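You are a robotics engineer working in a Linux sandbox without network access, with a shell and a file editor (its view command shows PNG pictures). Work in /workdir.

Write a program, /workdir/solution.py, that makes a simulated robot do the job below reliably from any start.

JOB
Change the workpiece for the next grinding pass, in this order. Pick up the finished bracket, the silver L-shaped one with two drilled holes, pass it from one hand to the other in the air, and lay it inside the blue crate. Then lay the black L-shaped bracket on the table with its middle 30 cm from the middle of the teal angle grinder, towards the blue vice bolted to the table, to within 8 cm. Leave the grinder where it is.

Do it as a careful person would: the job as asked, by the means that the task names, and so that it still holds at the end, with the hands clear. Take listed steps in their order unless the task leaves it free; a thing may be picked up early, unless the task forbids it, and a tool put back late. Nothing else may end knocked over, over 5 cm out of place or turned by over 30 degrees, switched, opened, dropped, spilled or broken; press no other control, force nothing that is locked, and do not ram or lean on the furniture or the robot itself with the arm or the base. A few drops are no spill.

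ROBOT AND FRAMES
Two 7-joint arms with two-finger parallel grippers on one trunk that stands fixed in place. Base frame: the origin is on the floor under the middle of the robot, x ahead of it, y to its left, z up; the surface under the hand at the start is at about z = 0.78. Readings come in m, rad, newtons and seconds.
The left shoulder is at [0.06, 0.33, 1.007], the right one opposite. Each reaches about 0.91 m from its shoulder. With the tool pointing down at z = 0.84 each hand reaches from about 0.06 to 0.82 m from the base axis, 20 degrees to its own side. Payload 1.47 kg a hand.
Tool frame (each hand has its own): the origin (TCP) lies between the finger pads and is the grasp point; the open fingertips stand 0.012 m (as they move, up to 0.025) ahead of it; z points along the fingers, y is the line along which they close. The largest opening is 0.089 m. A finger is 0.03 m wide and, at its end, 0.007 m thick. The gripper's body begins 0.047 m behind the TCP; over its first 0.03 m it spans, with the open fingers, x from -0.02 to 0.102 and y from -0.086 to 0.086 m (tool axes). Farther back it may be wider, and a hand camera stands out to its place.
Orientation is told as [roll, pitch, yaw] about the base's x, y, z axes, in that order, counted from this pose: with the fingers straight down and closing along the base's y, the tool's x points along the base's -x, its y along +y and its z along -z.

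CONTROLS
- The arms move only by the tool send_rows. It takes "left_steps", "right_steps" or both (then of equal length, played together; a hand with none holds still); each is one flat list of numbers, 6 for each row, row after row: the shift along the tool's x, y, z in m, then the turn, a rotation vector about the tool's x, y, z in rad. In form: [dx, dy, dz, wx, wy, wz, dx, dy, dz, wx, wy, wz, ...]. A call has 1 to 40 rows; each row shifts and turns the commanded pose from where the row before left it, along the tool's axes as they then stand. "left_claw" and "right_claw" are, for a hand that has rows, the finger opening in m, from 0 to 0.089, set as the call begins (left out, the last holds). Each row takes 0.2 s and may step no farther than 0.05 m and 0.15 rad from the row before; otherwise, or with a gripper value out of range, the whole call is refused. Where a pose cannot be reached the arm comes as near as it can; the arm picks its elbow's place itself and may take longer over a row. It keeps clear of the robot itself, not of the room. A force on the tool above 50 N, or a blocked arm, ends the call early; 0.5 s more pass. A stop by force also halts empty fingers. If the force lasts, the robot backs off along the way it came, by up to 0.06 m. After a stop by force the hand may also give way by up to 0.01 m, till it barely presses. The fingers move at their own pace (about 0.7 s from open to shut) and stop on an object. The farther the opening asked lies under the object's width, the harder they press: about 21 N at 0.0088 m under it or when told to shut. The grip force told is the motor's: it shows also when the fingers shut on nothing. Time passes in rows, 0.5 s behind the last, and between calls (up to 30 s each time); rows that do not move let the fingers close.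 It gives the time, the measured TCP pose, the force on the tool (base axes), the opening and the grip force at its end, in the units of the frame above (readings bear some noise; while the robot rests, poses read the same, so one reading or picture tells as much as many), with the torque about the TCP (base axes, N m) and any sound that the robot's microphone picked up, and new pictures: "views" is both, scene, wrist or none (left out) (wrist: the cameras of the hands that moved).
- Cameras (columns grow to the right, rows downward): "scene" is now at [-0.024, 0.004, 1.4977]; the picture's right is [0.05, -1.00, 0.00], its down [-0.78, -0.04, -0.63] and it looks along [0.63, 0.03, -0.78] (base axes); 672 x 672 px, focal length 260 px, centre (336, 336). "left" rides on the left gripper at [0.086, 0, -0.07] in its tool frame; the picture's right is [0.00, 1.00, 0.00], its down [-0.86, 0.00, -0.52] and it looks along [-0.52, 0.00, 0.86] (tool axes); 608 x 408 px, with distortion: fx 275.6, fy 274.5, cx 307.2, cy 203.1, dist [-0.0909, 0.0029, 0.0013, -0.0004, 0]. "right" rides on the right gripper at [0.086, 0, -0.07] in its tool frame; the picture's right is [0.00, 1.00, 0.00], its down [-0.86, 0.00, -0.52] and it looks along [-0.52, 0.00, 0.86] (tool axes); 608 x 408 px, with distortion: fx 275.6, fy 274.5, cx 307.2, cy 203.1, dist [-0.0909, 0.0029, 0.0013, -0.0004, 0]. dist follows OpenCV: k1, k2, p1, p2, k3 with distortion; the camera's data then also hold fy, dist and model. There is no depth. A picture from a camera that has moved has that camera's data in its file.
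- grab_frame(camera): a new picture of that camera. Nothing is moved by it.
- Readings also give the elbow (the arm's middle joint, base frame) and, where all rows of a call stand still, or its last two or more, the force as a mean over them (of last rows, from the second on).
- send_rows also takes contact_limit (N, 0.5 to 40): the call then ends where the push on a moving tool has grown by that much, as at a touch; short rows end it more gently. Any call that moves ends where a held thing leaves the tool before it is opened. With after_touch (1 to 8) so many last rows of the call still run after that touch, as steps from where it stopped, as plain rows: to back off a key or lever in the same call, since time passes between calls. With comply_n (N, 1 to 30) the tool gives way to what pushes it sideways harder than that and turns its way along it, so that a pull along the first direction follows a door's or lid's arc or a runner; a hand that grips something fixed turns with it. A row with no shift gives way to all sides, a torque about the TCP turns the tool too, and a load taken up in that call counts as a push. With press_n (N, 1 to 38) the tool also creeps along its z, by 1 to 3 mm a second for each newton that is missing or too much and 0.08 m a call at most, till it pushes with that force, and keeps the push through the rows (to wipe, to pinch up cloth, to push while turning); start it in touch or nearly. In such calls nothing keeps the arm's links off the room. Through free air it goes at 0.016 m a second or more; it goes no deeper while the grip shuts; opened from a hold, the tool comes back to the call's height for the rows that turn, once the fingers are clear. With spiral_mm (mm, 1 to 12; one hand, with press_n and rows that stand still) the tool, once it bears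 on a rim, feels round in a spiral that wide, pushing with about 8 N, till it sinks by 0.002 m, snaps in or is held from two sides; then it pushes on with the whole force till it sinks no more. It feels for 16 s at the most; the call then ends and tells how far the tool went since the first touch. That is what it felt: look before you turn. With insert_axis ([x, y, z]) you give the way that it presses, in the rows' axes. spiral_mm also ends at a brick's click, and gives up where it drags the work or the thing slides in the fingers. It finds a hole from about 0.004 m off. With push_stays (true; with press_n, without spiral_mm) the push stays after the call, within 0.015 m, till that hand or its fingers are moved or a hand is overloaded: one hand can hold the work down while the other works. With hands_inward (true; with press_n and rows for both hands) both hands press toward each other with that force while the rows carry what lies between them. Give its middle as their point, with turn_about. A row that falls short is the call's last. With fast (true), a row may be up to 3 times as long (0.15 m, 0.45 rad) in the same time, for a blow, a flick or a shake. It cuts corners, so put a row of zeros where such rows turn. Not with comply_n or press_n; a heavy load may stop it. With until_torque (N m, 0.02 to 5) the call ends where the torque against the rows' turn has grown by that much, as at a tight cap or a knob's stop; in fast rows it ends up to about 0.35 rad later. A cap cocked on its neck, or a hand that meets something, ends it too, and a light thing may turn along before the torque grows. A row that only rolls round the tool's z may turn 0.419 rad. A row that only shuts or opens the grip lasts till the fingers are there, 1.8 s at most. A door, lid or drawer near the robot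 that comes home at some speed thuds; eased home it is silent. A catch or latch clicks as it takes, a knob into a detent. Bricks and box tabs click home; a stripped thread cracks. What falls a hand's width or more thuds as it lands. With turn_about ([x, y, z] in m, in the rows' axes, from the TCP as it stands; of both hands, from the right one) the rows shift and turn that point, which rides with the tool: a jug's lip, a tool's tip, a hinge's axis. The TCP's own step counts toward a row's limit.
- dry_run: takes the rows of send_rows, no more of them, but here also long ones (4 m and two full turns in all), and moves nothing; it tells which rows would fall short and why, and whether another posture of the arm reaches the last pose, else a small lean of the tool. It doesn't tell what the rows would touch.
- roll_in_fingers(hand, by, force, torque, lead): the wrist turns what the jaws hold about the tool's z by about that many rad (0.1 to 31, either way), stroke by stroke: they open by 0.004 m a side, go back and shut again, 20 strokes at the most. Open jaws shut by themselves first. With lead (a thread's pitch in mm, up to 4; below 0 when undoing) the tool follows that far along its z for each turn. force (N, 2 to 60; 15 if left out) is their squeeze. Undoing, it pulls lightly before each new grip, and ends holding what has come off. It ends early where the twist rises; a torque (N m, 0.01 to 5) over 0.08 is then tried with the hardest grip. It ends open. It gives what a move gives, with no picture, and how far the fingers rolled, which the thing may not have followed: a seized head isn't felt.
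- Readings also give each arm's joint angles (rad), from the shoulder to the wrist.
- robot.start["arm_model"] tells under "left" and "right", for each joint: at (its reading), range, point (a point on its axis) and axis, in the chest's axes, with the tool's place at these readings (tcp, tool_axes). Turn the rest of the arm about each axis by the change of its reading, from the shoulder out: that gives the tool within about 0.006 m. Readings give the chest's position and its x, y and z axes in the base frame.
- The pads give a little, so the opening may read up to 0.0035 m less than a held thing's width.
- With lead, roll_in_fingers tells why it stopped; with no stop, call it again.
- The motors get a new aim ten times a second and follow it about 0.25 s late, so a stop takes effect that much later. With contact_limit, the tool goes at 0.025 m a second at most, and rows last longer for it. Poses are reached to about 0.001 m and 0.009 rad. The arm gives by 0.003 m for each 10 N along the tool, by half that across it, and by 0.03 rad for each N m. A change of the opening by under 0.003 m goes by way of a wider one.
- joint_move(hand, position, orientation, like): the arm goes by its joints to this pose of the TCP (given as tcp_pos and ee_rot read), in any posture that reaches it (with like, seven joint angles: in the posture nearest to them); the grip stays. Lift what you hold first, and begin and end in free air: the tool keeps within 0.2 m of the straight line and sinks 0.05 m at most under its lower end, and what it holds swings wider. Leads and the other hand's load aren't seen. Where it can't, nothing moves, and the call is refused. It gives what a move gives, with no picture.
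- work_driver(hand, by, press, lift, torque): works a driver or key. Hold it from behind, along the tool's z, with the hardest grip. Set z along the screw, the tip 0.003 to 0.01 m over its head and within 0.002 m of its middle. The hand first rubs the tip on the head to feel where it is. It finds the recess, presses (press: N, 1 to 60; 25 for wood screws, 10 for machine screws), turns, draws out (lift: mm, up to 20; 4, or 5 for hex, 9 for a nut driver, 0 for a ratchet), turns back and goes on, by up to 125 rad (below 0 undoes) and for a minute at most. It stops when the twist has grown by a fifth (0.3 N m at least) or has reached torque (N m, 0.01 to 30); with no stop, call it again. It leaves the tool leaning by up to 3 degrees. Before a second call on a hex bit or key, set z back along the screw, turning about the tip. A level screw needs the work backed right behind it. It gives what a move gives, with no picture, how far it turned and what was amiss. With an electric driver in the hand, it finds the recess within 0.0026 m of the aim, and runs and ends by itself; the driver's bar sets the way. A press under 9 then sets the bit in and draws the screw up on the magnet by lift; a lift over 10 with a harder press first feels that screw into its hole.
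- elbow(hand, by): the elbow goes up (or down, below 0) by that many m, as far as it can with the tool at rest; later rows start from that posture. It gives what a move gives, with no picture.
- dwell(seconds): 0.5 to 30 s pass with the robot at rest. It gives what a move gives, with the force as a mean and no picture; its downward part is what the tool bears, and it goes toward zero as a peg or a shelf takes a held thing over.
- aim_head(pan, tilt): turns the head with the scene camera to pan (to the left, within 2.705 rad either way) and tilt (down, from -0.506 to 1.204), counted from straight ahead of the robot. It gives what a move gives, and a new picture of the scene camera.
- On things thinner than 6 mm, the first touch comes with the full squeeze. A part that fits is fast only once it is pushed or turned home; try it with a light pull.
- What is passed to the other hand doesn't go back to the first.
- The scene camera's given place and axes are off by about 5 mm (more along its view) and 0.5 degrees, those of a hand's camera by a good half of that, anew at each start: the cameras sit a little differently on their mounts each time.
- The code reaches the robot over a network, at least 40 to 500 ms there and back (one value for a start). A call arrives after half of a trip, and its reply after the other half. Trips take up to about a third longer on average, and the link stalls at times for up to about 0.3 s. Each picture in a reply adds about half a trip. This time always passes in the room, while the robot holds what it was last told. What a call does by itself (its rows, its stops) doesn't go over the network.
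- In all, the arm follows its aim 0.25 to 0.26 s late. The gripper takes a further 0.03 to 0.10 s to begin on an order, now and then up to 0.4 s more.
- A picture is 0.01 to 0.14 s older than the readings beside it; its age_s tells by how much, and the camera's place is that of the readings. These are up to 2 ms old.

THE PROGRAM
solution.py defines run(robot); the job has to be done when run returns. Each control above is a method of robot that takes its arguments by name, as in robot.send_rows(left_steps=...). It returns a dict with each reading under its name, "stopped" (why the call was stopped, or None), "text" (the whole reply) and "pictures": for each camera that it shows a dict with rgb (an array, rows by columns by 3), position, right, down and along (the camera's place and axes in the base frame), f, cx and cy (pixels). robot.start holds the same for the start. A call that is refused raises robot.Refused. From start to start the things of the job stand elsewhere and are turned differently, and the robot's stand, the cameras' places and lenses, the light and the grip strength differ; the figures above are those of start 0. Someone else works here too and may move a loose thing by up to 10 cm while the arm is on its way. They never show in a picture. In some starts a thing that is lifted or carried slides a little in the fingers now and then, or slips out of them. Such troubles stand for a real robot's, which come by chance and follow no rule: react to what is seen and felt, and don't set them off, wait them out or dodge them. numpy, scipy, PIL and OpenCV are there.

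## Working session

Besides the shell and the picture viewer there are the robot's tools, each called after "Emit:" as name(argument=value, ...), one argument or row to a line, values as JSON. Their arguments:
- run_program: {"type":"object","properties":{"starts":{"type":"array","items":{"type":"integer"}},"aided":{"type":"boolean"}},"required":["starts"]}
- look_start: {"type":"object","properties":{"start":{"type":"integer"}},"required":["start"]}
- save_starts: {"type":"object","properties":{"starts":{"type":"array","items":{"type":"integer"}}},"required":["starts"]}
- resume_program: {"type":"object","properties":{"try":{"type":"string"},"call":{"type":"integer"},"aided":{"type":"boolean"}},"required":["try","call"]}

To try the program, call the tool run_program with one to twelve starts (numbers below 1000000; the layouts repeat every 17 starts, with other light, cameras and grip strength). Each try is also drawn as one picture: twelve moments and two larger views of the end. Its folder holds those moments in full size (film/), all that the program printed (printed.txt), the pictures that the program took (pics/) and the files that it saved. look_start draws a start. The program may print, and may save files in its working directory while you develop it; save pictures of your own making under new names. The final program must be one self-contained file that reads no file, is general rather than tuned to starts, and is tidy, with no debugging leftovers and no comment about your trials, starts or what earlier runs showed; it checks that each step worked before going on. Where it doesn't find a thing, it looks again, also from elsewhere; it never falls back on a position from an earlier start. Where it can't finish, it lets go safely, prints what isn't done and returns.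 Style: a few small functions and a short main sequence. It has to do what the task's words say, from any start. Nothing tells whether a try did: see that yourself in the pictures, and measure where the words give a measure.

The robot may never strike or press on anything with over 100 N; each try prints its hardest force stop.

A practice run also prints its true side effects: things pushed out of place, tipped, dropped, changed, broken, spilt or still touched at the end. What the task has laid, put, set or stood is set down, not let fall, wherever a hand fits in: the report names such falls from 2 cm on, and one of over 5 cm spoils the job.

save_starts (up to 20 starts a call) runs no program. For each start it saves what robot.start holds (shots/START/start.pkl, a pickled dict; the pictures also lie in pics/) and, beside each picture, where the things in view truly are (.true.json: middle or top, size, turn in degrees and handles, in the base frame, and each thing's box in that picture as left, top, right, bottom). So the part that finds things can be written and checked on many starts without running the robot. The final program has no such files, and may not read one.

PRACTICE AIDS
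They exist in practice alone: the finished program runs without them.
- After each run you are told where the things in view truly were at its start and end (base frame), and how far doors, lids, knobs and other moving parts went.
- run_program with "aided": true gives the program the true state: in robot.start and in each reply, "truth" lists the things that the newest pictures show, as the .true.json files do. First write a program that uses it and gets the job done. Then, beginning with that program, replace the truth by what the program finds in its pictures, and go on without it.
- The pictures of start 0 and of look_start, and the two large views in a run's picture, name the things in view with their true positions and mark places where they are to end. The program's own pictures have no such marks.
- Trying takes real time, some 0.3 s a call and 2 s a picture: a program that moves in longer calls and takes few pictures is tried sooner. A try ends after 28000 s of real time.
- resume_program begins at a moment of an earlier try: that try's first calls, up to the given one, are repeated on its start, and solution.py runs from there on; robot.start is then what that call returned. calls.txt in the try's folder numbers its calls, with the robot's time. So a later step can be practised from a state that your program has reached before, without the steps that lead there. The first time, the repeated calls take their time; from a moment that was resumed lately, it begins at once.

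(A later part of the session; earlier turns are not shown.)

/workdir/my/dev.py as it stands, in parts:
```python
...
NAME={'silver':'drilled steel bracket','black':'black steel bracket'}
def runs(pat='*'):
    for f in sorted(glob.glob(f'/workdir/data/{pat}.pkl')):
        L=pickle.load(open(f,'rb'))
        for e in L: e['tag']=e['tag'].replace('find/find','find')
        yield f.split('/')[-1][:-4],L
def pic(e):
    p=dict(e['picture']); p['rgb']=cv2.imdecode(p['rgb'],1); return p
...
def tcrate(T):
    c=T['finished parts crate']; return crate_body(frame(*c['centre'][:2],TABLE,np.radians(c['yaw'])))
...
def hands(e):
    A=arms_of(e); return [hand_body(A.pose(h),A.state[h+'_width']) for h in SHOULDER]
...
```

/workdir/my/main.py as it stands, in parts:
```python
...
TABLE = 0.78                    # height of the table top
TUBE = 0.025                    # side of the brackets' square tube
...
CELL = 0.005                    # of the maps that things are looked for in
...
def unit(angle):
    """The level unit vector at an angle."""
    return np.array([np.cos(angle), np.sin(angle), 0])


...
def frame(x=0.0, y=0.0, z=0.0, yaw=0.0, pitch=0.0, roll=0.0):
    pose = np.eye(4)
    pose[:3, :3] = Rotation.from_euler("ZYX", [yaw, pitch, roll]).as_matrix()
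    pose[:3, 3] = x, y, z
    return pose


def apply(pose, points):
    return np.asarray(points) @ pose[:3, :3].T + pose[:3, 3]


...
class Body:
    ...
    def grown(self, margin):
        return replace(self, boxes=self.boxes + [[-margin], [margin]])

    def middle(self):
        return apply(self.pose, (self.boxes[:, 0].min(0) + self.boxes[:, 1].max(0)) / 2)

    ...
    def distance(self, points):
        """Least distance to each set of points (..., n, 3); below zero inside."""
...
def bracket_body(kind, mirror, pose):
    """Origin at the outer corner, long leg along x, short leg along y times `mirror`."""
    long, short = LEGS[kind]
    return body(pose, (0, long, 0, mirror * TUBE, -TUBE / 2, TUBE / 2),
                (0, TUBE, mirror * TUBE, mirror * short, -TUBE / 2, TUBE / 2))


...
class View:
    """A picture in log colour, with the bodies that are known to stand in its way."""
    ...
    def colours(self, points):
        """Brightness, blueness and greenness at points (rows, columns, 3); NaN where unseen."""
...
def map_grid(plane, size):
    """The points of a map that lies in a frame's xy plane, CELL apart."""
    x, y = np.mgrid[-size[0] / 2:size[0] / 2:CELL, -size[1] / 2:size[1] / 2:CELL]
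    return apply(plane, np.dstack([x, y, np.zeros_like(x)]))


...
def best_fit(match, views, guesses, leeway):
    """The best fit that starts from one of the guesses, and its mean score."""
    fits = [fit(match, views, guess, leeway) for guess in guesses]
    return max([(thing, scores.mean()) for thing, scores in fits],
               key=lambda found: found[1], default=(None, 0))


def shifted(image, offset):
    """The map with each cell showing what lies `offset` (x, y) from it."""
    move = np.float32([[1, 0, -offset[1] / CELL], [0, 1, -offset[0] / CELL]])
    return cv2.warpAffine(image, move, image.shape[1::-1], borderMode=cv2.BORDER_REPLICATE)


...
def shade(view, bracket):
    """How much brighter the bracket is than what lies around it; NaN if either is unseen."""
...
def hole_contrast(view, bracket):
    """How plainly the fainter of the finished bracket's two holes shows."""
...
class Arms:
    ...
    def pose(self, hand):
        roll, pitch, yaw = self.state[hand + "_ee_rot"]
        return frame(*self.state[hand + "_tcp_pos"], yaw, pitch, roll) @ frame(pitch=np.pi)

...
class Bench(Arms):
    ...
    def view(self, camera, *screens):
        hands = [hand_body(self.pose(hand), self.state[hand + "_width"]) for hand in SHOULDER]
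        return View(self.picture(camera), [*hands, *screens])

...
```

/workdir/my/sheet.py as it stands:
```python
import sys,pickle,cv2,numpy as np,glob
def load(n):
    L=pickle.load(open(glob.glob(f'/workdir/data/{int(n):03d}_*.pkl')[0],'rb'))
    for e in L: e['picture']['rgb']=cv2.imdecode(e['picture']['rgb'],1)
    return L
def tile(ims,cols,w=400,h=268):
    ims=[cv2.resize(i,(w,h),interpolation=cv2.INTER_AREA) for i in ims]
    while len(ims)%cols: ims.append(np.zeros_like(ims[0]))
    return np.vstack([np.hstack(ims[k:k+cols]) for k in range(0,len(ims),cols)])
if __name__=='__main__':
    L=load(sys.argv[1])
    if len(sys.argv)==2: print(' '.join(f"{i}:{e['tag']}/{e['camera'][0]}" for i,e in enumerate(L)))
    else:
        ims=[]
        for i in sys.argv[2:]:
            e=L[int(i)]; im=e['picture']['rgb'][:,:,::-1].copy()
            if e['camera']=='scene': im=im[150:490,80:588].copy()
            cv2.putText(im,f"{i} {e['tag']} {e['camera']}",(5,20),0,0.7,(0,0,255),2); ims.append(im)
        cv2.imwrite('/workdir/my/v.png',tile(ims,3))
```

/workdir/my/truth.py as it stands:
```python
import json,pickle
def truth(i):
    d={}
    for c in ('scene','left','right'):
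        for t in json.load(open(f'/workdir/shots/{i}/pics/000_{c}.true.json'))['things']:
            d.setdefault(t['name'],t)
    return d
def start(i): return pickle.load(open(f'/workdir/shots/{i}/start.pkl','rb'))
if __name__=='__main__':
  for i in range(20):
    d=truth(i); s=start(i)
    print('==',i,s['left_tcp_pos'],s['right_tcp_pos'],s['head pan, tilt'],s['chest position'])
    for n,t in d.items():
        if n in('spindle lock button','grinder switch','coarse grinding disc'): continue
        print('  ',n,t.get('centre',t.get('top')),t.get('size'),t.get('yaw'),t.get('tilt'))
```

View /workdir/my/v.png

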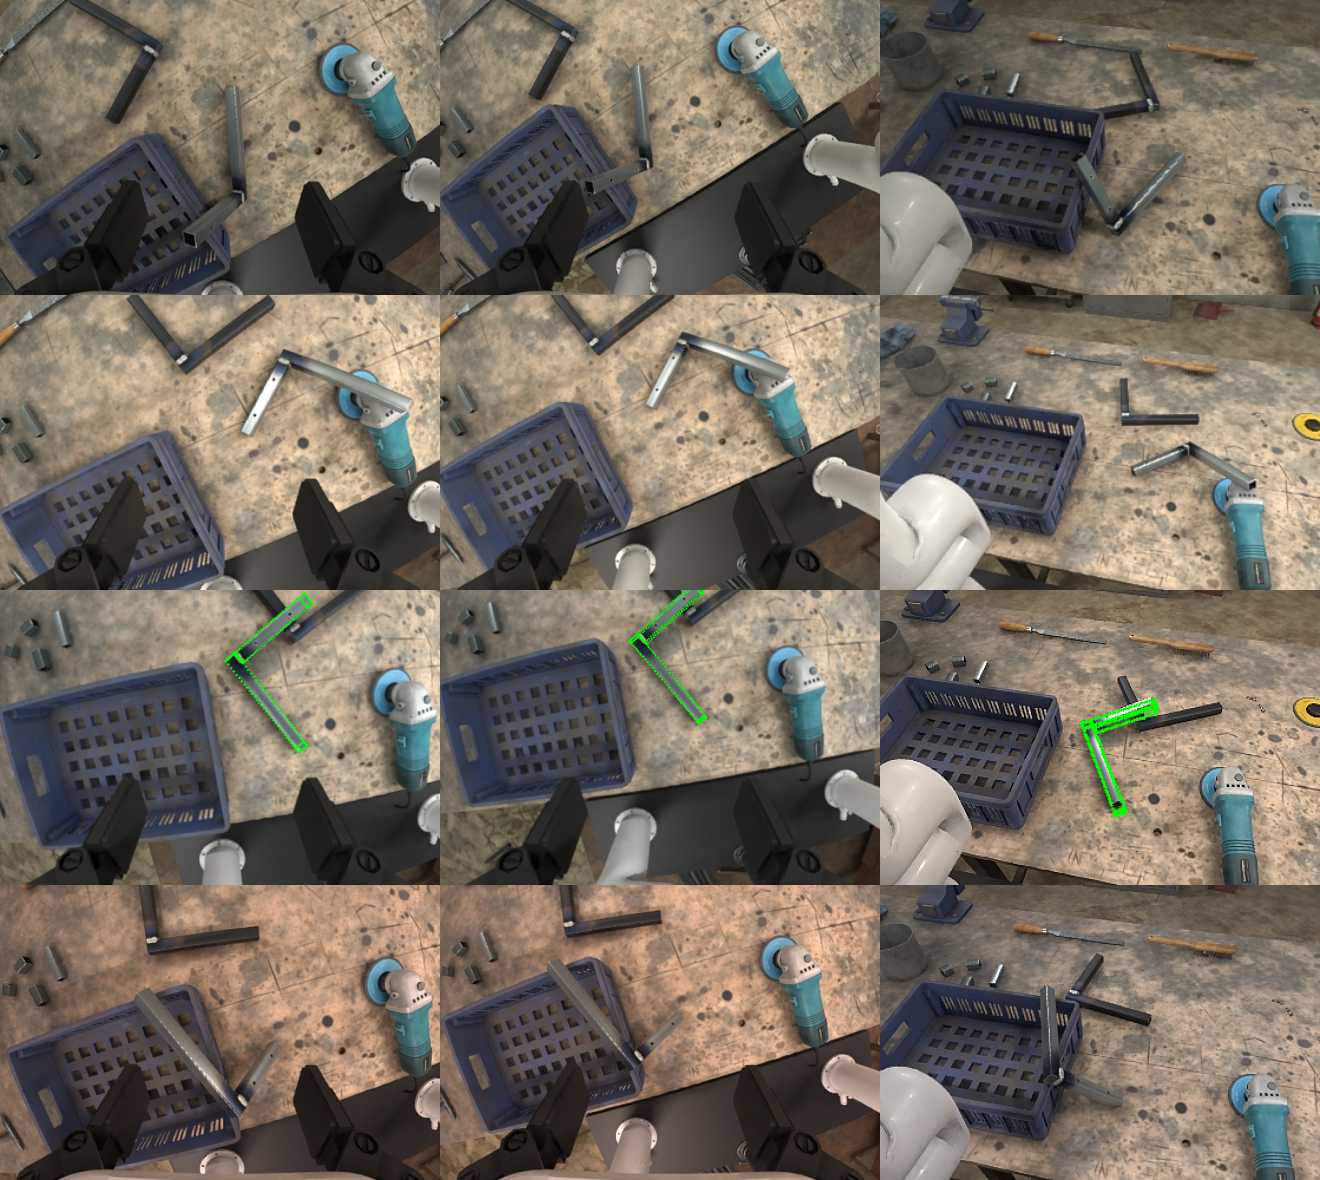

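```bash
cd /workdir/my; cat > t13.py <<'E'
exec(open('dev.py').read())
cv2.setNumThreads(1)
def bars(image, angle, backdrop):
    grey = np.clip((0.26 - np.abs(image[..., 1:] - 0.03).max(-1)) / 0.1, 0, 1)
    rise = np.fmin(*[stands_out(image - shifted(image, gap * unit(angle + np.pi / 2)), backdrop)
                     for gap in (0.03, -0.03)])
    return grey * np.clip(rise / 0.8, 0, 1)
_so=stands_out
def stands_out(step,backdrop):
    return np.maximum(_so(step,'table'),_so(step,'crate')) if backdrop=='both' else _so(step,backdrop)
BD=sys.argv[3]
def bar_layer(views, grid):
    images = [view.colours(grid) for view in views]
    votes = np.array([[bars(image, angle, BD) for image in images] for angle in np.arange(8) * np.pi / 8])
    return cv2.blur((np.nansum(votes, 1) / (np.isfinite(votes).sum(1) + 0.7)).max(0), (3, 3))[::2, ::2]
def leaning_shapes(views, kind):
    grids = [map_grid(frame(0.55, 0.1, TABLE + h), (0.9, 1.3)) for h in np.arange(0, 0.22, 2 * CELL)]
    volume = np.dstack([bar_layer(views, grid) for grid in grids])
    ways = Rotation.random(4000, 0).apply([1, 0, 0])
    rays = ways.T[..., None] * np.arange(3, 19, 2)
    found = []
    for cell in np.argwhere(volume > np.percentile(volume, 98.5)):
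        legs = ndimage.map_coordinates(volume, cell[:, None, None] + rays, order=0).mean(1)
        first = legs.argmax()
        second = np.argmax(legs * (abs(ways @ ways[first]) < 0.08))
        found.append((legs[first] * legs[second], cell, ways[[first, second]]))
    while found:
        strength, cell, legs = max(found, key=lambda f: f[0])
        found = [f for f in found if np.linalg.norm(f[1] - cell) > 5]
        corner = frame(*grids[0][0, 0] + 2 * CELL * cell)
        corner[:3, :3] = Rotation.align_vectors(legs[::int(np.sign(np.cross(*legs)[2]))], np.eye(3)[:2])[0].as_matrix()
        corner = corner @ frame(-TUBE / 2, -TUBE / 2)
        yield strength, [bracket_body(kind, 1, corner), bracket_body(kind, -1, corner @ frame(yaw=np.pi / 2))]
ims=[]
for n,L in runs(sys.argv[1]):
    k=[i for i,e in enumerate(L) if 'spot' in e][0]; t=L[k]['truth'][NAME['silver']]
    if n.endswith('61') and sys.argv[2]=='b.pk': continue
    vs=[View(pic(e),hands(e)+[tcrate(e['truth']).grown(.01)]) for e in L[k-7:k-1]]
    t0=time.time(); out=[]
    for st,gs in itertools.islice(leaning_shapes(vs,'silver'),4):
        b,sc=best_fit(partial(bracket_match,BD),vs[1:],gs,(.02,.02,.02,.2,.2,.12))
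        print(n[9:],t['tilt'],'%.0fs st %.2f sc %.2f'%(time.time()-t0,st,sc),np.round((b.middle()-t['centre'])*1000),round(np.degrees(np.arccos(b.pose[2,2]))),np.round([shade(v,b) for v in vs],1),np.round([hole_contrast(v,b) for v in vs],1),flush=True)
E
for bd in both any; do echo $bd; (python t13.py '012_start6[13]' a.pk $bd > o0.txt & python t13.py '012_start[67][15]' b.pk $bd > o1.txt; wait); cat o0.txt o1.txt | sed -E 's/ +/ /g'; done
```

```text
both
61 60 49s st 0.63 sc 0.63 [324. 119. -75.] 0 [-0.8 -0.9 -0.9 -1. -1. nan] [nan 0. 0. 0. 0. nan]
61 60 79s st 0.59 sc 0.46 [1. 1. 3.] 60 [-0.3 0.5 nan nan 0.4 -0.1] [0. nan nan nan nan 0.2]
61 60 126s st 0.56 sc 0.40 [ 2. -0. 4.] 60 [-0.1 0.4 nan nan 0.4 -0.1] [-0.1 nan nan nan nan -0.2]
61 60 143s st 0.54 sc 0.48 [-11. 223. -95.] 6 [-0.5 -0. nan nan -0. -0.4] [nan nan nan nan nan nan]
63 155 57s st 0.65 sc 0.60 [314. 104. -52.] 2 [-0.8 -1. -0.6 -1. -1.1 -1. ] [-0. 0. 0. -0. nan nan]
63 155 72s st 0.62 sc 0.60 [-1. -1. -1.] 24 [-0.1 -0.3 0.3 -0.1 -0.1 0.3] [-0. 0.5 nan nan 0.7 0.6]
63 155 92s st 0.52 sc 0.44 [-13. 469. -39.] 11 [-0.3 -0. nan nan -0.1 nan] [nan 0. nan nan 0. nan]
63 155 121s st 0.52 sc 0.35 [ 84. 422. -54.] 86 [-0.3 -0.2 nan nan -0.2 nan] [nan nan nan nan nan nan]
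65 11 52s st 0.68 sc 0.64 [-0. -1. -4.] 13 [-0.2 0.4 -0.3 -0.1 -0.2 -0.4] [-0. 0.6 nan 0.3 0.2 nan]
65 11 70s st 0.64 sc 0.59 [223. -69. -18.] 2 [-0.7 -0.9 -0.7 -1. -0.9 -1. ] [ 0. 0. nan 0. nan nan]
65 11 109s st 0.56 sc 0.36 [103. -52. 93.] 73 [-0.5 0.7 -0.5 -0.1 0.2 -0. ] [0. nan 0. 0.1 0. 0. ]
65 11 143s st 0.56 sc 0.49 [221. -71. -36.] 15 [-0.5 -1.3 -0.7 -0.9 -0.9 -0.8] [ 0. 0. nan 0. nan nan]
71 133 57s st 0.63 sc 0.61 [267. -43. -64.] 1 [-0.5 -0.9 -0.9 -1. -1. nan] [ 0. nan 0. 0. nan nan]
71 133 99s st 0.58 sc 0.43 [ 80. 210. 29.] 94 [-0.1 -0.2 nan nan -0.3 nan] [nan nan nan nan nan nan]
71 133 138s st 0.53 sc 0.44 [-18. 97. -37.] 69 [-0.1 0. nan nan -0.2 0.4] [nan nan nan nan nan nan]
71 133 162s st 0.52 sc 0.43 [-15. 134. 99.] 52 [0.2 0. nan nan 0.2 0.1] [nan nan nan nan nan nan]
any
Still running in the background as job /tmp/bash_jobs.1000/bb6f31bd508b (pid 3357).
```

```bash
kill -- -$(cat /tmp/bash_jobs.1000/bb6f31bd508b/pid); cd /workdir/my; cat o0.txt o1.txt | sed -E 's/ +/ /g' | cut -c1-52; python - <<'E'
s=open('t13.py').read()
s=s.replace("def leaning_shapes(views, kind):","def leaning_shapes(views, kind, walls):")
s=s.replace("np.dstack([bar_layer(views, grid) for grid in grids])","np.dstack([bar_layer(views, grid) * (walls.distance(grid[::2, ::2, None]) > 0) for grid in grids])")
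s=s.replace("leaning_shapes(vs,'silver'),4)","leaning_shapes(vs,'silver',tcrate(L[k]['truth']).grown(.01)),3)")
open('t13.py','w').write(s)
E
(python t13.py '012_start6[13]' a.pk both > o0.txt & python t13.py '012_start[67][15]' b.pk both > o1.txt; wait); cat o0.txt o1.txt | sed -E 's/ +/ /g'
```

```text
61 60 54s st 0.62 sc 0.61 [324. 119. -74.] 1 [-0.8 -
61 60 90s st 0.57 sc 0.45 [1. 2. 4.] 60 [-0.3 0.5 na
61 60 121s st 0.53 sc 0.48 [-66. 222. -87.] 4 [-0. 0
61 60 161s st 0.53 sc 0.38 [23. 8. 30.] 59 [-0. 0.2 
63 155 59s st 0.63 sc 0.58 [314. 105. -51.] 1 [-0.8 
63 155 80s st 0.58 sc 0.60 [-1. -2. -3.] 23 [-0. -0.
63 155 101s st 0.52 sc 0.48 [-13. 456. -64.] 6 [-0.1
65 11 57s st 0.65 sc 0.61 [-0. -1. -4.] 13 [-0.2 0.4
65 11 77s st 0.64 sc 0.57 [223. -69. -18.] 2 [-0.7 -
65 11 110s st 0.59 sc 0.36 [ 96. -42. 97.] 75 [-0.7 
65 11 140s st 0.57 sc 0.37 [ 67. 37. -52.] 73 [-0.4 
71 133 56s st 0.59 sc 0.59 [267. -42. -65.] 1 [-0.5 
71 133 82s st 0.52 sc 0.56 [266. -41. -72.] 6 [-0.5 
71 133 111s st 0.51 sc 0.38 [ 78. 193. 18.] 97 [-0.2
71 133 149s st 0.49 sc 0.47 [-76. 282. -91.] 13 [-0.
61 60 53s st 0.63 sc 0.63 [324. 119. -75.] 0 [-0.8 -0.9 -0.9 -1. -1. nan] [nan 0. 0. 0. 0. nan]
61 60 84s st 0.59 sc 0.46 [1. 1. 3.] 60 [-0.3 0.5 nan nan 0.4 -0.1] [0. nan nan nan nan 0.2]
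61 60 134s st 0.56 sc 0.40 [ 2. -0. 4.] 60 [-0.1 0.4 nan nan 0.4 -0.1] [-0.1 nan nan nan nan -0.2]
63 155 58s st 0.65 sc 0.60 [314. 104. -52.] 2 [-0.8 -1. -0.6 -1. -1.1 -1. ] [-0. 0. 0. -0. nan nan]
63 155 75s st 0.62 sc 0.60 [-1. -1. -1.] 24 [-0.1 -0.3 0.3 -0.1 -0.1 0.3] [-0. 0.5 nan nan 0.7 0.6]
63 155 95s st 0.52 sc 0.44 [-13. 469. -39.] 11 [-0.3 -0. nan nan -0.1 nan] [nan 0. nan nan 0. nan]
65 11 56s st 0.68 sc 0.64 [-0. -1. -4.] 13 [-0.2 0.4 -0.3 -0.1 -0.2 -0.4] [-0. 0.6 nan 0.3 0.2 nan]
65 11 74s st 0.64 sc 0.59 [223. -69. -18.] 2 [-0.7 -0.9 -0.7 -1. -0.9 -1. ] [ 0. 0. nan 0. nan nan]
65 11 115s st 0.56 sc 0.36 [103. -52. 93.] 73 [-0.5 0.7 -0.5 -0.1 0.2 -0. ] [0. nan 0. 0.1 0. 0. ]
71 133 59s st 0.63 sc 0.61 [267. -43. -64.] 1 [-0.5 -0.9 -0.9 -1. -1. nan] [ 0. nan 0. 0. nan nan]
71 133 103s st 0.58 sc 0.43 [ 80. 210. 29.] 94 [-0.1 -0.2 nan nan -0.3 nan] [nan nan nan nan nan nan]
71 133 142s st 0.53 sc 0.44 [-18. 97. -37.] 69 [-0.1 0. nan nan -0.2 0.4] [nan nan nan nan nan nan]
```

```bash
cd /workdir/my; wc -l main.py; sed -n 1,480p main.py
```

```text
941 main.py
"""Change the workpiece: silver bracket hand to hand into the crate, black one to the grinder."""
import itertools
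from dataclasses import dataclass, replace
from functools import partial

import cv2
import numpy as np
from scipy import ndimage, optimize
from scipy.spatial.transform import Rotation

TABLE = 0.78                    # height of the table top
TUBE = 0.025                    # side of the brackets' square tube
LEGS = {"silver": (0.252, 0.194), "black": (0.237, 0.200)}
HOLES = (0.066, 0.150)          # along the silver bracket's short leg
CRATE = (0.40, 0.30, 0.122)
FLOOR = {"table": TABLE, "crate": TABLE + 0.015}
GRINDER_GAP = 0.30              # from the grinder's middle to the black bracket's
CELL = 0.005                    # of the maps that things are looked for in
UNSEEN = 0.35                   # the score, from 0 to 1, of an edge that is out of sight
LYING = (0.016, 0.016, 0, 0, 0, 0.1)    # how far off a first guess at a lying bracket may be
LEANING = (0.025, 0.025, 0.035, 0.3, 0.3, 0.12)     # and at a leaning one

SHOULDER = {"left": np.array([0.06, 0.33, 1.007]), "right": np.array([0.06, -0.33, 1.007])}
OTHER = {"left": "right", "right": "left"}
ARM, WRIST_OFFSET, HAND_LENGTH = 0.645, 0.076, 0.247
MAX_TWIST = 2.5                 # of the hand, from its camera facing away from the shoulder
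WIDE, OPEN, LOOSE = 0.089, 0.055, 0.042
CARRY = 1.01                    # height of a hand that takes a bracket over the crate's rim
PASS_GAP = 0.037                # between the two hands' grasp points on the long leg


class Trouble(Exception):
    """A step did not work."""


# ---------------------------------------------------------------- geometry

def wrap(angle):
    return (angle + np.pi) % (2 * np.pi) - np.pi


def unit(angle):
    """The level unit vector at an angle."""
    return np.array([np.cos(angle), np.sin(angle), 0])


def bearing(vector):
    return np.arctan2(vector[1], vector[0])


def frame(x=0.0, y=0.0, z=0.0, yaw=0.0, pitch=0.0, roll=0.0):
    pose = np.eye(4)
    pose[:3, :3] = Rotation.from_euler("ZYX", [yaw, pitch, roll]).as_matrix()
    pose[:3, 3] = x, y, z
    return pose


def apply(pose, points):
    return np.asarray(points) @ pose[:3, :3].T + pose[:3, 3]


def raised(pose, height):
    return frame(z=height) @ pose


def heading(pose):
    """The way that a frame's x axis faces, seen from above."""
    return bearing(pose[:3, 0])


def tool_pose(point, facing, lean=0.0):
    """Fingers down, camera towards `facing`; with `lean` the fingers point that way too."""
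    return frame(*point, yaw=facing, pitch=-lean, roll=np.pi)


@dataclass
class Body:
    """Boxes, each a low and a high corner, in a frame that stands at `pose`."""
    boxes: np.ndarray
    pose: np.ndarray

    def at(self, pose):
        return replace(self, pose=pose)

    def grown(self, margin):
        return replace(self, boxes=self.boxes + [[-margin], [margin]])

    def middle(self):
        return apply(self.pose, (self.boxes[:, 0].min(0) + self.boxes[:, 1].max(0)) / 2)

    def points(self):
        grids = [np.meshgrid(*[np.linspace(a, b, 2 + int((b - a) / 0.04)) for a, b in box.T])
                 for box in self.boxes]
        return apply(self.pose, np.vstack([np.stack(g, -1).reshape(-1, 3) for g in grids]))

    def distance(self, points):
        """Least distance to each set of points (..., n, 3); below zero inside."""
        local = apply(np.linalg.inv(self.pose), points)
        nearest = np.inf
        for low, high in self.boxes:
            out = np.maximum(low - local, local - high)
            gap = np.linalg.norm(np.maximum(out, 0), axis=-1) + np.minimum(out.max(-1), 0)
            nearest = np.minimum(nearest, gap.min(-1))
        return nearest

    def hides(self, eye, points):
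        """Which of the points lie behind the body, seen from `eye`."""
        back = np.linalg.inv(self.pose)
        eye = apply(back, eye)
        slope = np.float32(np.moveaxis(1 / (apply(back, points) - eye + 1e-12), -1, 0))
        hidden = np.zeros(points.shape[:-1], bool)
        for box in self.boxes:
            low, high = np.float32(box - eye)[..., None, None] * slope
            enter, leave = np.minimum(low, high).max(0), np.maximum(low, high).min(0)
            hidden |= (enter > 0) & (enter < np.minimum(leave, 1))
        return hidden


def body(pose, *spans):
    """A body from boxes given as (x0, x1, y0, y1, z0, z1)."""
    return Body(np.sort(np.reshape(spans, (-1, 3, 2))).transpose(0, 2, 1), pose)


def bracket_body(kind, mirror, pose):
    """Origin at the outer corner, long leg along x, short leg along y times `mirror`."""
    long, short = LEGS[kind]
    return body(pose, (0, long, 0, mirror * TUBE, -TUBE / 2, TUBE / 2),
                (0, TUBE, mirror * TUBE, mirror * short, -TUBE / 2, TUBE / 2))


def crate_body(pose):
    x, y, top = CRATE[0] / 2, CRATE[1] / 2, CRATE[2]
    walls = [(s * x, s * (x - 0.012), -y, y, 0, top) for s in (1, -1)]
    walls += [(-x, x, s * y, s * (y - 0.012), 0, top) for s in (1, -1)]
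    posts = [(s * x, s * (x - 0.025), t * y, t * (y - 0.025), 0, top)
             for s in (1, -1) for t in (1, -1)]
    return body(pose, *walls, *posts)


def grinder_body(pose):
    return body(pose, (-0.15, 0.15, -0.045, 0.045, 0, 0.105), (0.06, 0.185, -0.065, 0.065, 0, 0.04))


def hand_body(pose, opening):
    finger, knuckle = opening / 2, opening / 2 + 0.042
    fingers = [(-0.015, 0.015, s * finger, s * (finger + 0.012), -0.02, 0.025) for s in (1, -1)]
    return body(pose, *fingers, (-0.02, 0.02, -knuckle, knuckle, -0.08, -0.025),
                (0.02, 0.104, -0.022, 0.022, -0.12, -0.047), (-0.045, 0.045, -0.055, 0.055, -0.28, -0.08))


def balance_point(bracket):
    """The centre of mass, in the bracket's own frame."""
    sizes = np.prod(bracket.boxes[:, 1] - bracket.boxes[:, 0], axis=1)
    return np.average(bracket.boxes.mean(1), axis=0, weights=sizes)


def lies_flat(bracket):
    return bracket.pose[2, 2] > 0.995


def clearance(points, obstacles):
    return np.min([thing.distance(points) for thing in obstacles], axis=0)


def spare_reach(hand, pose):
    """How much farther the arm could stretch with the tool at `pose`."""
    shoulder = apply(np.linalg.inv(pose), SHOULDER[hand])
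    return ARM - np.hypot(shoulder[2] + HAND_LENGTH, np.hypot(*shoulder[:2]) - WRIST_OFFSET)


def twist(hand, pose):
    """About how far the last joint is turned from the middle of its range."""
    return wrap(heading(pose) - bearing(apply(pose, [0, 0, -HAND_LENGTH]) - SHOULDER[hand]))


# ---------------------------------------------------------------- seeing

class View:
    """A picture in log colour, with the bodies that are known to stand in its way."""

    def __init__(self, picture, screens=()):
        self.camera, self.screens = picture, screens
        self.eye = np.asarray(picture["position"])
        self.image = np.log(cv2.GaussianBlur(picture["rgb"].astype(np.float32), (0, 0), 0.7) + 12)

    def pixels(self, points):
        camera = self.camera
        x, y, z = np.moveaxis((points - self.eye) @ np.transpose(
            [camera["right"], camera["down"], camera["along"]]), -1, 0)
        ahead = z > 0.55 * np.hypot(x, y)
        x, y = x / np.where(ahead, z, 1), y / np.where(ahead, z, 1)
        k1, k2, p1, p2, k3 = camera.get("dist", np.zeros(5))
        r2 = x * x + y * y
        bend = 1 + r2 * (k1 + r2 * (k2 + r2 * k3)) + 2 * (p1 * y + p2 * x)
        column = camera["cx"] + camera["f"] * (x * bend + p2 * r2)
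        row = camera["cy"] + camera.get("fy", camera["f"]) * (y * bend + p1 * r2)
        return np.where(ahead, column, -9), row

    def colours(self, points):
        """Brightness, blueness and greenness at points (rows, columns, 3); NaN where unseen."""
        column, row = self.pixels(points)
        for screen in self.screens:
            column[screen.hides(self.eye, points)] = -9
        red, green, blue = cv2.split(cv2.remap(
            self.image, np.float32(column), np.float32(row), cv2.INTER_LINEAR,
            borderValue=(np.nan,) * 3))
        return np.dstack([green, blue - green, green - red])


def map_grid(plane, size):
    """The points of a map that lies in a frame's xy plane, CELL apart."""
    x, y = np.mgrid[-size[0] / 2:size[0] / 2:CELL, -size[1] / 2:size[1] / 2:CELL]
    return apply(plane, np.dstack([x, y, np.zeros_like(x)]))


def outline_steps(view, corners, heights, poses):
    """For each pose of a prism, the changes of colour from outside to inside along its outline."""
    sides = np.roll(corners, -1, axis=0) - corners
    lengths = np.linalg.norm(sides, axis=1)
    parts = [np.linspace(0.006, length - 0.006, 4 + int(length / 0.02)) / length for length in lengths]
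    side = np.repeat(np.arange(len(sides)), [len(part) for part in parts])
    spots = np.pad(corners[side] + np.concatenate(parts)[:, None] * sides[side], ((0, 0), (0, 1)))
    turning = np.sign(cv2.contourArea(np.float32(corners), oriented=True))
    normals = turning * (sides / lengths[:, None])[side] @ [[0, -1, 0], [1, 0, 0]]
    turns, origins = poses[:, :3, :3], poses[:, None, :3, 3]
    eyes = (view.eye - origins) @ turns
    facing = ((eyes - spots) * normals).sum(-1) > 0
    spots = spots + np.where(facing == (eyes[..., 2] > 0), *heights)[..., None] * [0, 0, 1]
    gaps = np.linalg.norm(eyes - spots, axis=-1).mean() / view.camera["f"] + np.array([0.001, 0.004])
    probes = np.hstack([spots + gap * normals for gap in (*-gaps, *gaps)])
    colours = np.stack(np.hsplit(view.colours(probes @ turns.transpose(0, 2, 1) + origins), 4), axis=2)
    return colours[:, :, :2] - colours[:, :, 2:]


def stands_out(step, backdrop):
    """How much a change of colour looks like that from the backdrop to a steel bracket."""
    light, cool = step[..., 0], 3 * (step[..., 1] + step[..., 2])
    if backdrop == "table":
        return np.maximum(0, cool + np.maximum(-0.8 * light, 0.4 * light))
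    if backdrop == "crate":
        return np.maximum(0, 1.5 * light - 2 * step[..., 1])
    return np.hypot(light, cool)


def bracket_match(backdrop, view, bracket, poses):
    (long, side), short = bracket.boxes[0].sum(0)[:2], max(bracket.boxes[1, :, 1], key=abs)
    corners = np.array([(0, 0), (long, 0), (long, side), (TUBE, side), (TUBE, short), (0, short)])
    rise = stands_out(outline_steps(view, corners, (-TUBE / 2, TUBE / 2), poses), backdrop)
    return rise / (rise + 0.4)


def crate_match(view, crate, poses):
    corners = np.array([(1, 1), (-1, 1), (-1, -1), (1, -1)]) * CRATE[:2] / 2
    steps = outline_steps(view, corners, (0, CRATE[2]), poses)
    return 0.2 + 0.7 * np.tanh(4 * steps[..., 1:].sum(-1))


def fit(match, views, thing, leeway, pivot=None):
    """Shift and turn a body till its outline matches; gives it and the score of each half.

    `leeway` is how far off it may be along and about its own axes."""
    middle = apply(np.linalg.inv(thing.pose), thing.middle() if pivot is None else pivot)
    axes = np.diag(leeway)[np.nonzero(leeway)]

    def poses(amounts):
        moves = amounts.T @ axes
        result = np.tile(np.eye(4), (len(moves), 1, 1))
        result[:, :3, :3] = Rotation.from_rotvec(moves[:, 3:]).as_matrix()
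        result[:, :3, 3] = moves[:, :3] + middle - result[:, :3, :3] @ middle
        return thing.pose @ result

    def scores(amounts):
        return np.dstack([match(view, thing, poses(amounts)) for view in views])

    best = optimize.differential_evolution(
        lambda amounts: -np.nan_to_num(scores(amounts), nan=UNSEEN).mean((1, 2)),
        [(-1, 1)] * len(axes), x0=np.zeros(len(axes)), popsize=20, maxiter=3 * len(axes) ** 2,
        recombination=0.9, tol=0.004, seed=0, polish=False, vectorized=True, updating="deferred"
    ).x[:, None]
    halves = np.array_split(scores(best).ravel(), 2)
    return thing.at(poses(best)[0]), np.array([np.nanmean([*half, *[UNSEEN] * 5]) for half in halves])


def best_fit(match, views, guesses, leeway):
    """The best fit that starts from one of the guesses, and its mean score."""
    fits = [fit(match, views, guess, leeway) for guess in guesses]
    return max([(thing, scores.mean()) for thing, scores in fits],
               key=lambda found: found[1], default=(None, 0))


def shifted(image, offset):
    """The map with each cell showing what lies `offset` (x, y) from it."""
    move = np.float32([[1, 0, -offset[1] / CELL], [0, 1, -offset[0] / CELL]])
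    return cv2.warpAffine(image, move, image.shape[1::-1], borderMode=cv2.BORDER_REPLICATE)


def bars(image, angle, backdrop):
    """How much each cell of a map looks like a grey bar that runs at an angle, from 0 to 1."""
    grey = np.clip((0.26 - np.abs(image[..., 1:] - 0.03).max(-1)) / 0.1, 0, 1)
    rise = np.fmin(*[stands_out(image - shifted(image, gap * unit(angle + np.pi / 2)), backdrop)
                     for gap in (0.03, -0.03)])
    return np.nan_to_num(grey * np.clip(rise / 0.8, 0, 1), nan=UNSEEN)


def l_shapes(views, kind, backdrop, plane, size):
    """Where two bars meet squarely in a plane: (strength, both ways that a bracket may lie there)."""
    images = [view.colours(map_grid(plane, size)) for view in views]
    angles = np.radians(np.arange(0, 360, 5))
    legs = []
    for angle in angles:
        bar = np.min([bars(image, angle, backdrop) for image in images], axis=0)
        legs.append([sum(shifted(bar, part * (length - TUBE) * unit(angle))
                         for part in np.linspace(0.1, 1, 10)) / 10 for length in LEGS[kind]])
    legs = np.array(legs)
    scores = np.concatenate([legs[:, 0] * np.roll(legs[:, 1], -mirror * len(angles) // 4, axis=0)
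                             for mirror in (1, -1)])
    best = scores.max(0)
    for i, j in np.argwhere((best == ndimage.maximum_filter(best, 11)) & (best > 0.3)):
        flipped, turn = divmod(scores[:, i, j].argmax(), len(angles))
        corner = plane @ frame(i * CELL - size[0] / 2, j * CELL - size[1] / 2,
                               yaw=angles[turn] - flipped * np.pi / 2) @ frame(-TUBE / 2, -TUBE / 2)
        yield best[i, j], [bracket_body(kind, 1, corner),
                           bracket_body(kind, -1, corner @ frame(yaw=np.pi / 2))]


def along_leg(bracket, leg, distances):
    """Points on the middle of a leg's upper face."""
    spots = np.tile(bracket.boxes[leg].mean(0) + [0, 0, TUBE / 2], (len(distances), 1))
    spots[:, leg] = np.sign(spots[:, leg]) * distances
    return apply(bracket.pose, spots)


def shade(view, bracket):
    """How much brighter the bracket is than what lies around it; NaN if either is unseen."""
    tops = np.array([along_leg(bracket, leg, np.linspace(0.08, 0.18, 12)) for leg in (0, 1)])
    around = np.vstack([tops + bracket.pose[:3, :3] @ [x, y, -TUBE]
                        for x in (0.05, -0.05) for y in (0.05, -0.05)])
    own, other = view.colours(tops)[..., 0], view.colours(around)[..., 0]
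    if np.isnan(own).all() or np.isnan(other).all():
        return np.nan
    return np.nanmedian(own) - np.nanmedian(other)


def hole_contrast(view, bracket):
    """How plainly the fainter of the finished bracket's two holes shows."""
    spots = np.array([along_leg(bracket, 1, hole + np.linspace(-0.016, 0.016, 17)) + aside * bracket.pose[:3, 0]
                      for hole in HOLES for aside in np.linspace(-0.004, 0.004, 5)])
    light = view.colours(spots)[..., 0]
    dips = np.minimum(light[:, :-8], light[:, 8:]) - light[:, 4:-4]
    return dips.reshape(len(HOLES), -1).max(1).min()


def patches(view, height, weigh):
    """The map's patches of one colour, the strongest first, each as (points, weights)."""
    grid = map_grid(frame(0.675, 0, height), (1.25, 2.4))
    tint = view.colours(grid)[..., 1:]
    weight = np.nan_to_num(weigh(*np.moveaxis(tint - np.nanmedian(tint, axis=(0, 1)), -1, 0))).clip(0)
    labels, count = ndimage.label(cv2.blur(np.float32(weight > 0), (5, 5)) > 0.4)
    masses = ndimage.sum(weight, labels, np.arange(1, count + 1))
    masks = [labels == index + 1 for index in np.argsort(-masses)[:4] if masses[index] > 3]
    return [(grid[mask], weight[mask]) for mask in masks]


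def blue(blueness, greenness):
    return (blueness - 0.21) * (greenness < 0.3)


def teal(blueness, greenness):
    return (greenness - 0.2) * (greenness > blueness)


def see_crate(view, guesses=()):
    """The crate: the box whose outline fits the largest blue patch. None if there is none."""
    guesses = list(guesses)
    for points, _ in patches(view, TABLE + 0.08, blue)[:1]:
        middle, (length, width), angle = cv2.minAreaRect(np.float32(points[:, :2]))
        guesses.append(crate_body(frame(*middle, TABLE, np.radians(angle + 90 * (length < width)))))
    crate, score = best_fit(crate_match, [view], guesses, [0.05, 0.05, 0, 0, 0, 0.15])
    return crate if score > 0.38 else None


def see_grinder(view):
    """The grinder: a long teal patch, whose colour is strongest towards the disc."""
    for points, weights in patches(view, TABLE + 0.05, teal)[:1]:
        spots = points[:, :2] - points[:, :2].mean(0)
        axis = np.linalg.svd(spots, full_matrices=False)[2][0]
        axis *= np.sign(weights @ spots @ axis)
        if 0.22 < np.ptp(spots @ axis) < 0.36:
            return grinder_body(frame(*points[:, :2].mean(0) - 0.02 * axis, TABLE, bearing(axis)))
    return None


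def see_vice(view, crate):
    """The middle of the vice: the largest blue patch away from the crate."""
    for points, weights in patches(view, TABLE + 0.08, blue):
        if weights.sum() > 30 and np.linalg.norm(points.mean(0) - crate.middle()) > 0.3:
            return points.mean(0)
    return None


def likeliest(views, kind, backdrop, shapes, leeway):
    """Of the strongest L shapes, the one that looks most like this bracket, or None."""
    best, most = None, 0.28
    for strength, guesses in sorted(shapes, key=lambda shape: -shape[0])[:5]:
        bracket, score = best_fit(partial(bracket_match, backdrop), views, guesses, leeway)
        silver = np.interp(shade(views[0], bracket), [-0.55, -0.3], [0, 1])
        if hole_contrast(views[0], bracket) > 0.18:
            silver = 1.7
        merit = strength * score * (silver if kind == "silver" else 1 - silver)
        if score > 0.46 and merit > most:
            best, most = bracket, merit
    return best


def see_lying(view, kind, backdrop):
    """The bracket if it lies flat on the table or in the crate, else None."""
    plane = frame(0.55, 0, FLOOR[backdrop] + TUBE / 2)
    return likeliest([view], kind, backdrop, l_shapes([view], kind, backdrop, plane, (1.0, 1.6)), LYING)


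def see_leaning(views, kind, spot):
    """The bracket if it leans on something near a spot, else None."""
    slopes = [(p, r) for p, r in itertools.product(np.linspace(-0.75, 0.75, 6), repeat=2) if np.hypot(p, r) < 0.9]
    planes = [frame(*spot[:2], TABLE + height, 0, *slope)
              for height in np.arange(-0.02, 0.2, 0.04) for slope in slopes]
    shapes = [shape for plane in planes for shape in l_shapes(views, kind, "any", plane, (0.6, 0.6))]
    return likeliest(views, kind, "any", shapes, LEANING)


def see_again(view, bracket, backdrop):
    """The bracket if both its legs lie about where they are expected, else None."""
    seen, scores = fit(partial(bracket_match, backdrop), [view], bracket, LYING)
    return seen if scores.min() > 0.34 and scores.mean() > 0.42 else None


# ---------------------------------------------------------------- planning

def grip_on(bracket, leg, side, offset, lean):
    """The tool pose on a leg, `offset` from the balance point towards the leg's free end.

    The camera faces that end (side 1) or the corner (side -1)."""
    spot = bracket.boxes[leg].mean(0)
    way = np.sign(spot[leg])
    spot[leg] = balance_point(bracket)[leg] + way * (offset - side * 0.01 * np.sin(lean))
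    spot[2] = 0.025 * np.cos(lean) + 0.015 * abs(np.sin(lean)) - TUBE / 2 + 0.002
    return bracket.pose @ tool_pose(spot, leg * np.pi / 2 + (way * side < 0) * np.pi, lean)


def way_up(grip):
    """The poses by which a hand leaves a grip: over the crate's rim, then back."""
    return [raised(grip, 0.13), raised(grip, 0.13) @ frame(z=-0.08)]


def strain(hand, poses):
    """What it costs the arm to take these poses; infinite where it cannot."""
    reach = min(spare_reach(hand, pose) for pose in poses)
    turn = max(abs(twist(hand, pose)) for pose in poses)
    if reach < 0.012 or turn > MAX_TWIST:
        return np.inf
    return 12 * max(0, 0.05 - reach) + 0.05 * turn + 0.4 * max(0, turn - 1.6)


def cramp(room):
    """What it costs to work with this much room; infinite where it is too little."""
    return np.where(room < 0.006, np.inf, 40 * np.maximum(0, 0.035 - room))


def best_grip(bracket, options, obstacles):
    """Of (hand, grip, cost) options, the hand and grip that do best, or None."""
    best, least = None, np.inf
    for hand, grip, cost in sorted(options, key=lambda option: option[2]):
        cost += strain(hand, [grip, *way_up(grip)]) if cost < least else 0
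        if cost < least:
            points = np.vstack([hand_body(raised(grip, up), OPEN).points() for up in (0, 0.05)])
            cost += cramp(clearance(points, obstacles))
            if cost < least and bracket.distance(points) > 0.006:
                best, least = (hand, grip), cost
    return best
```

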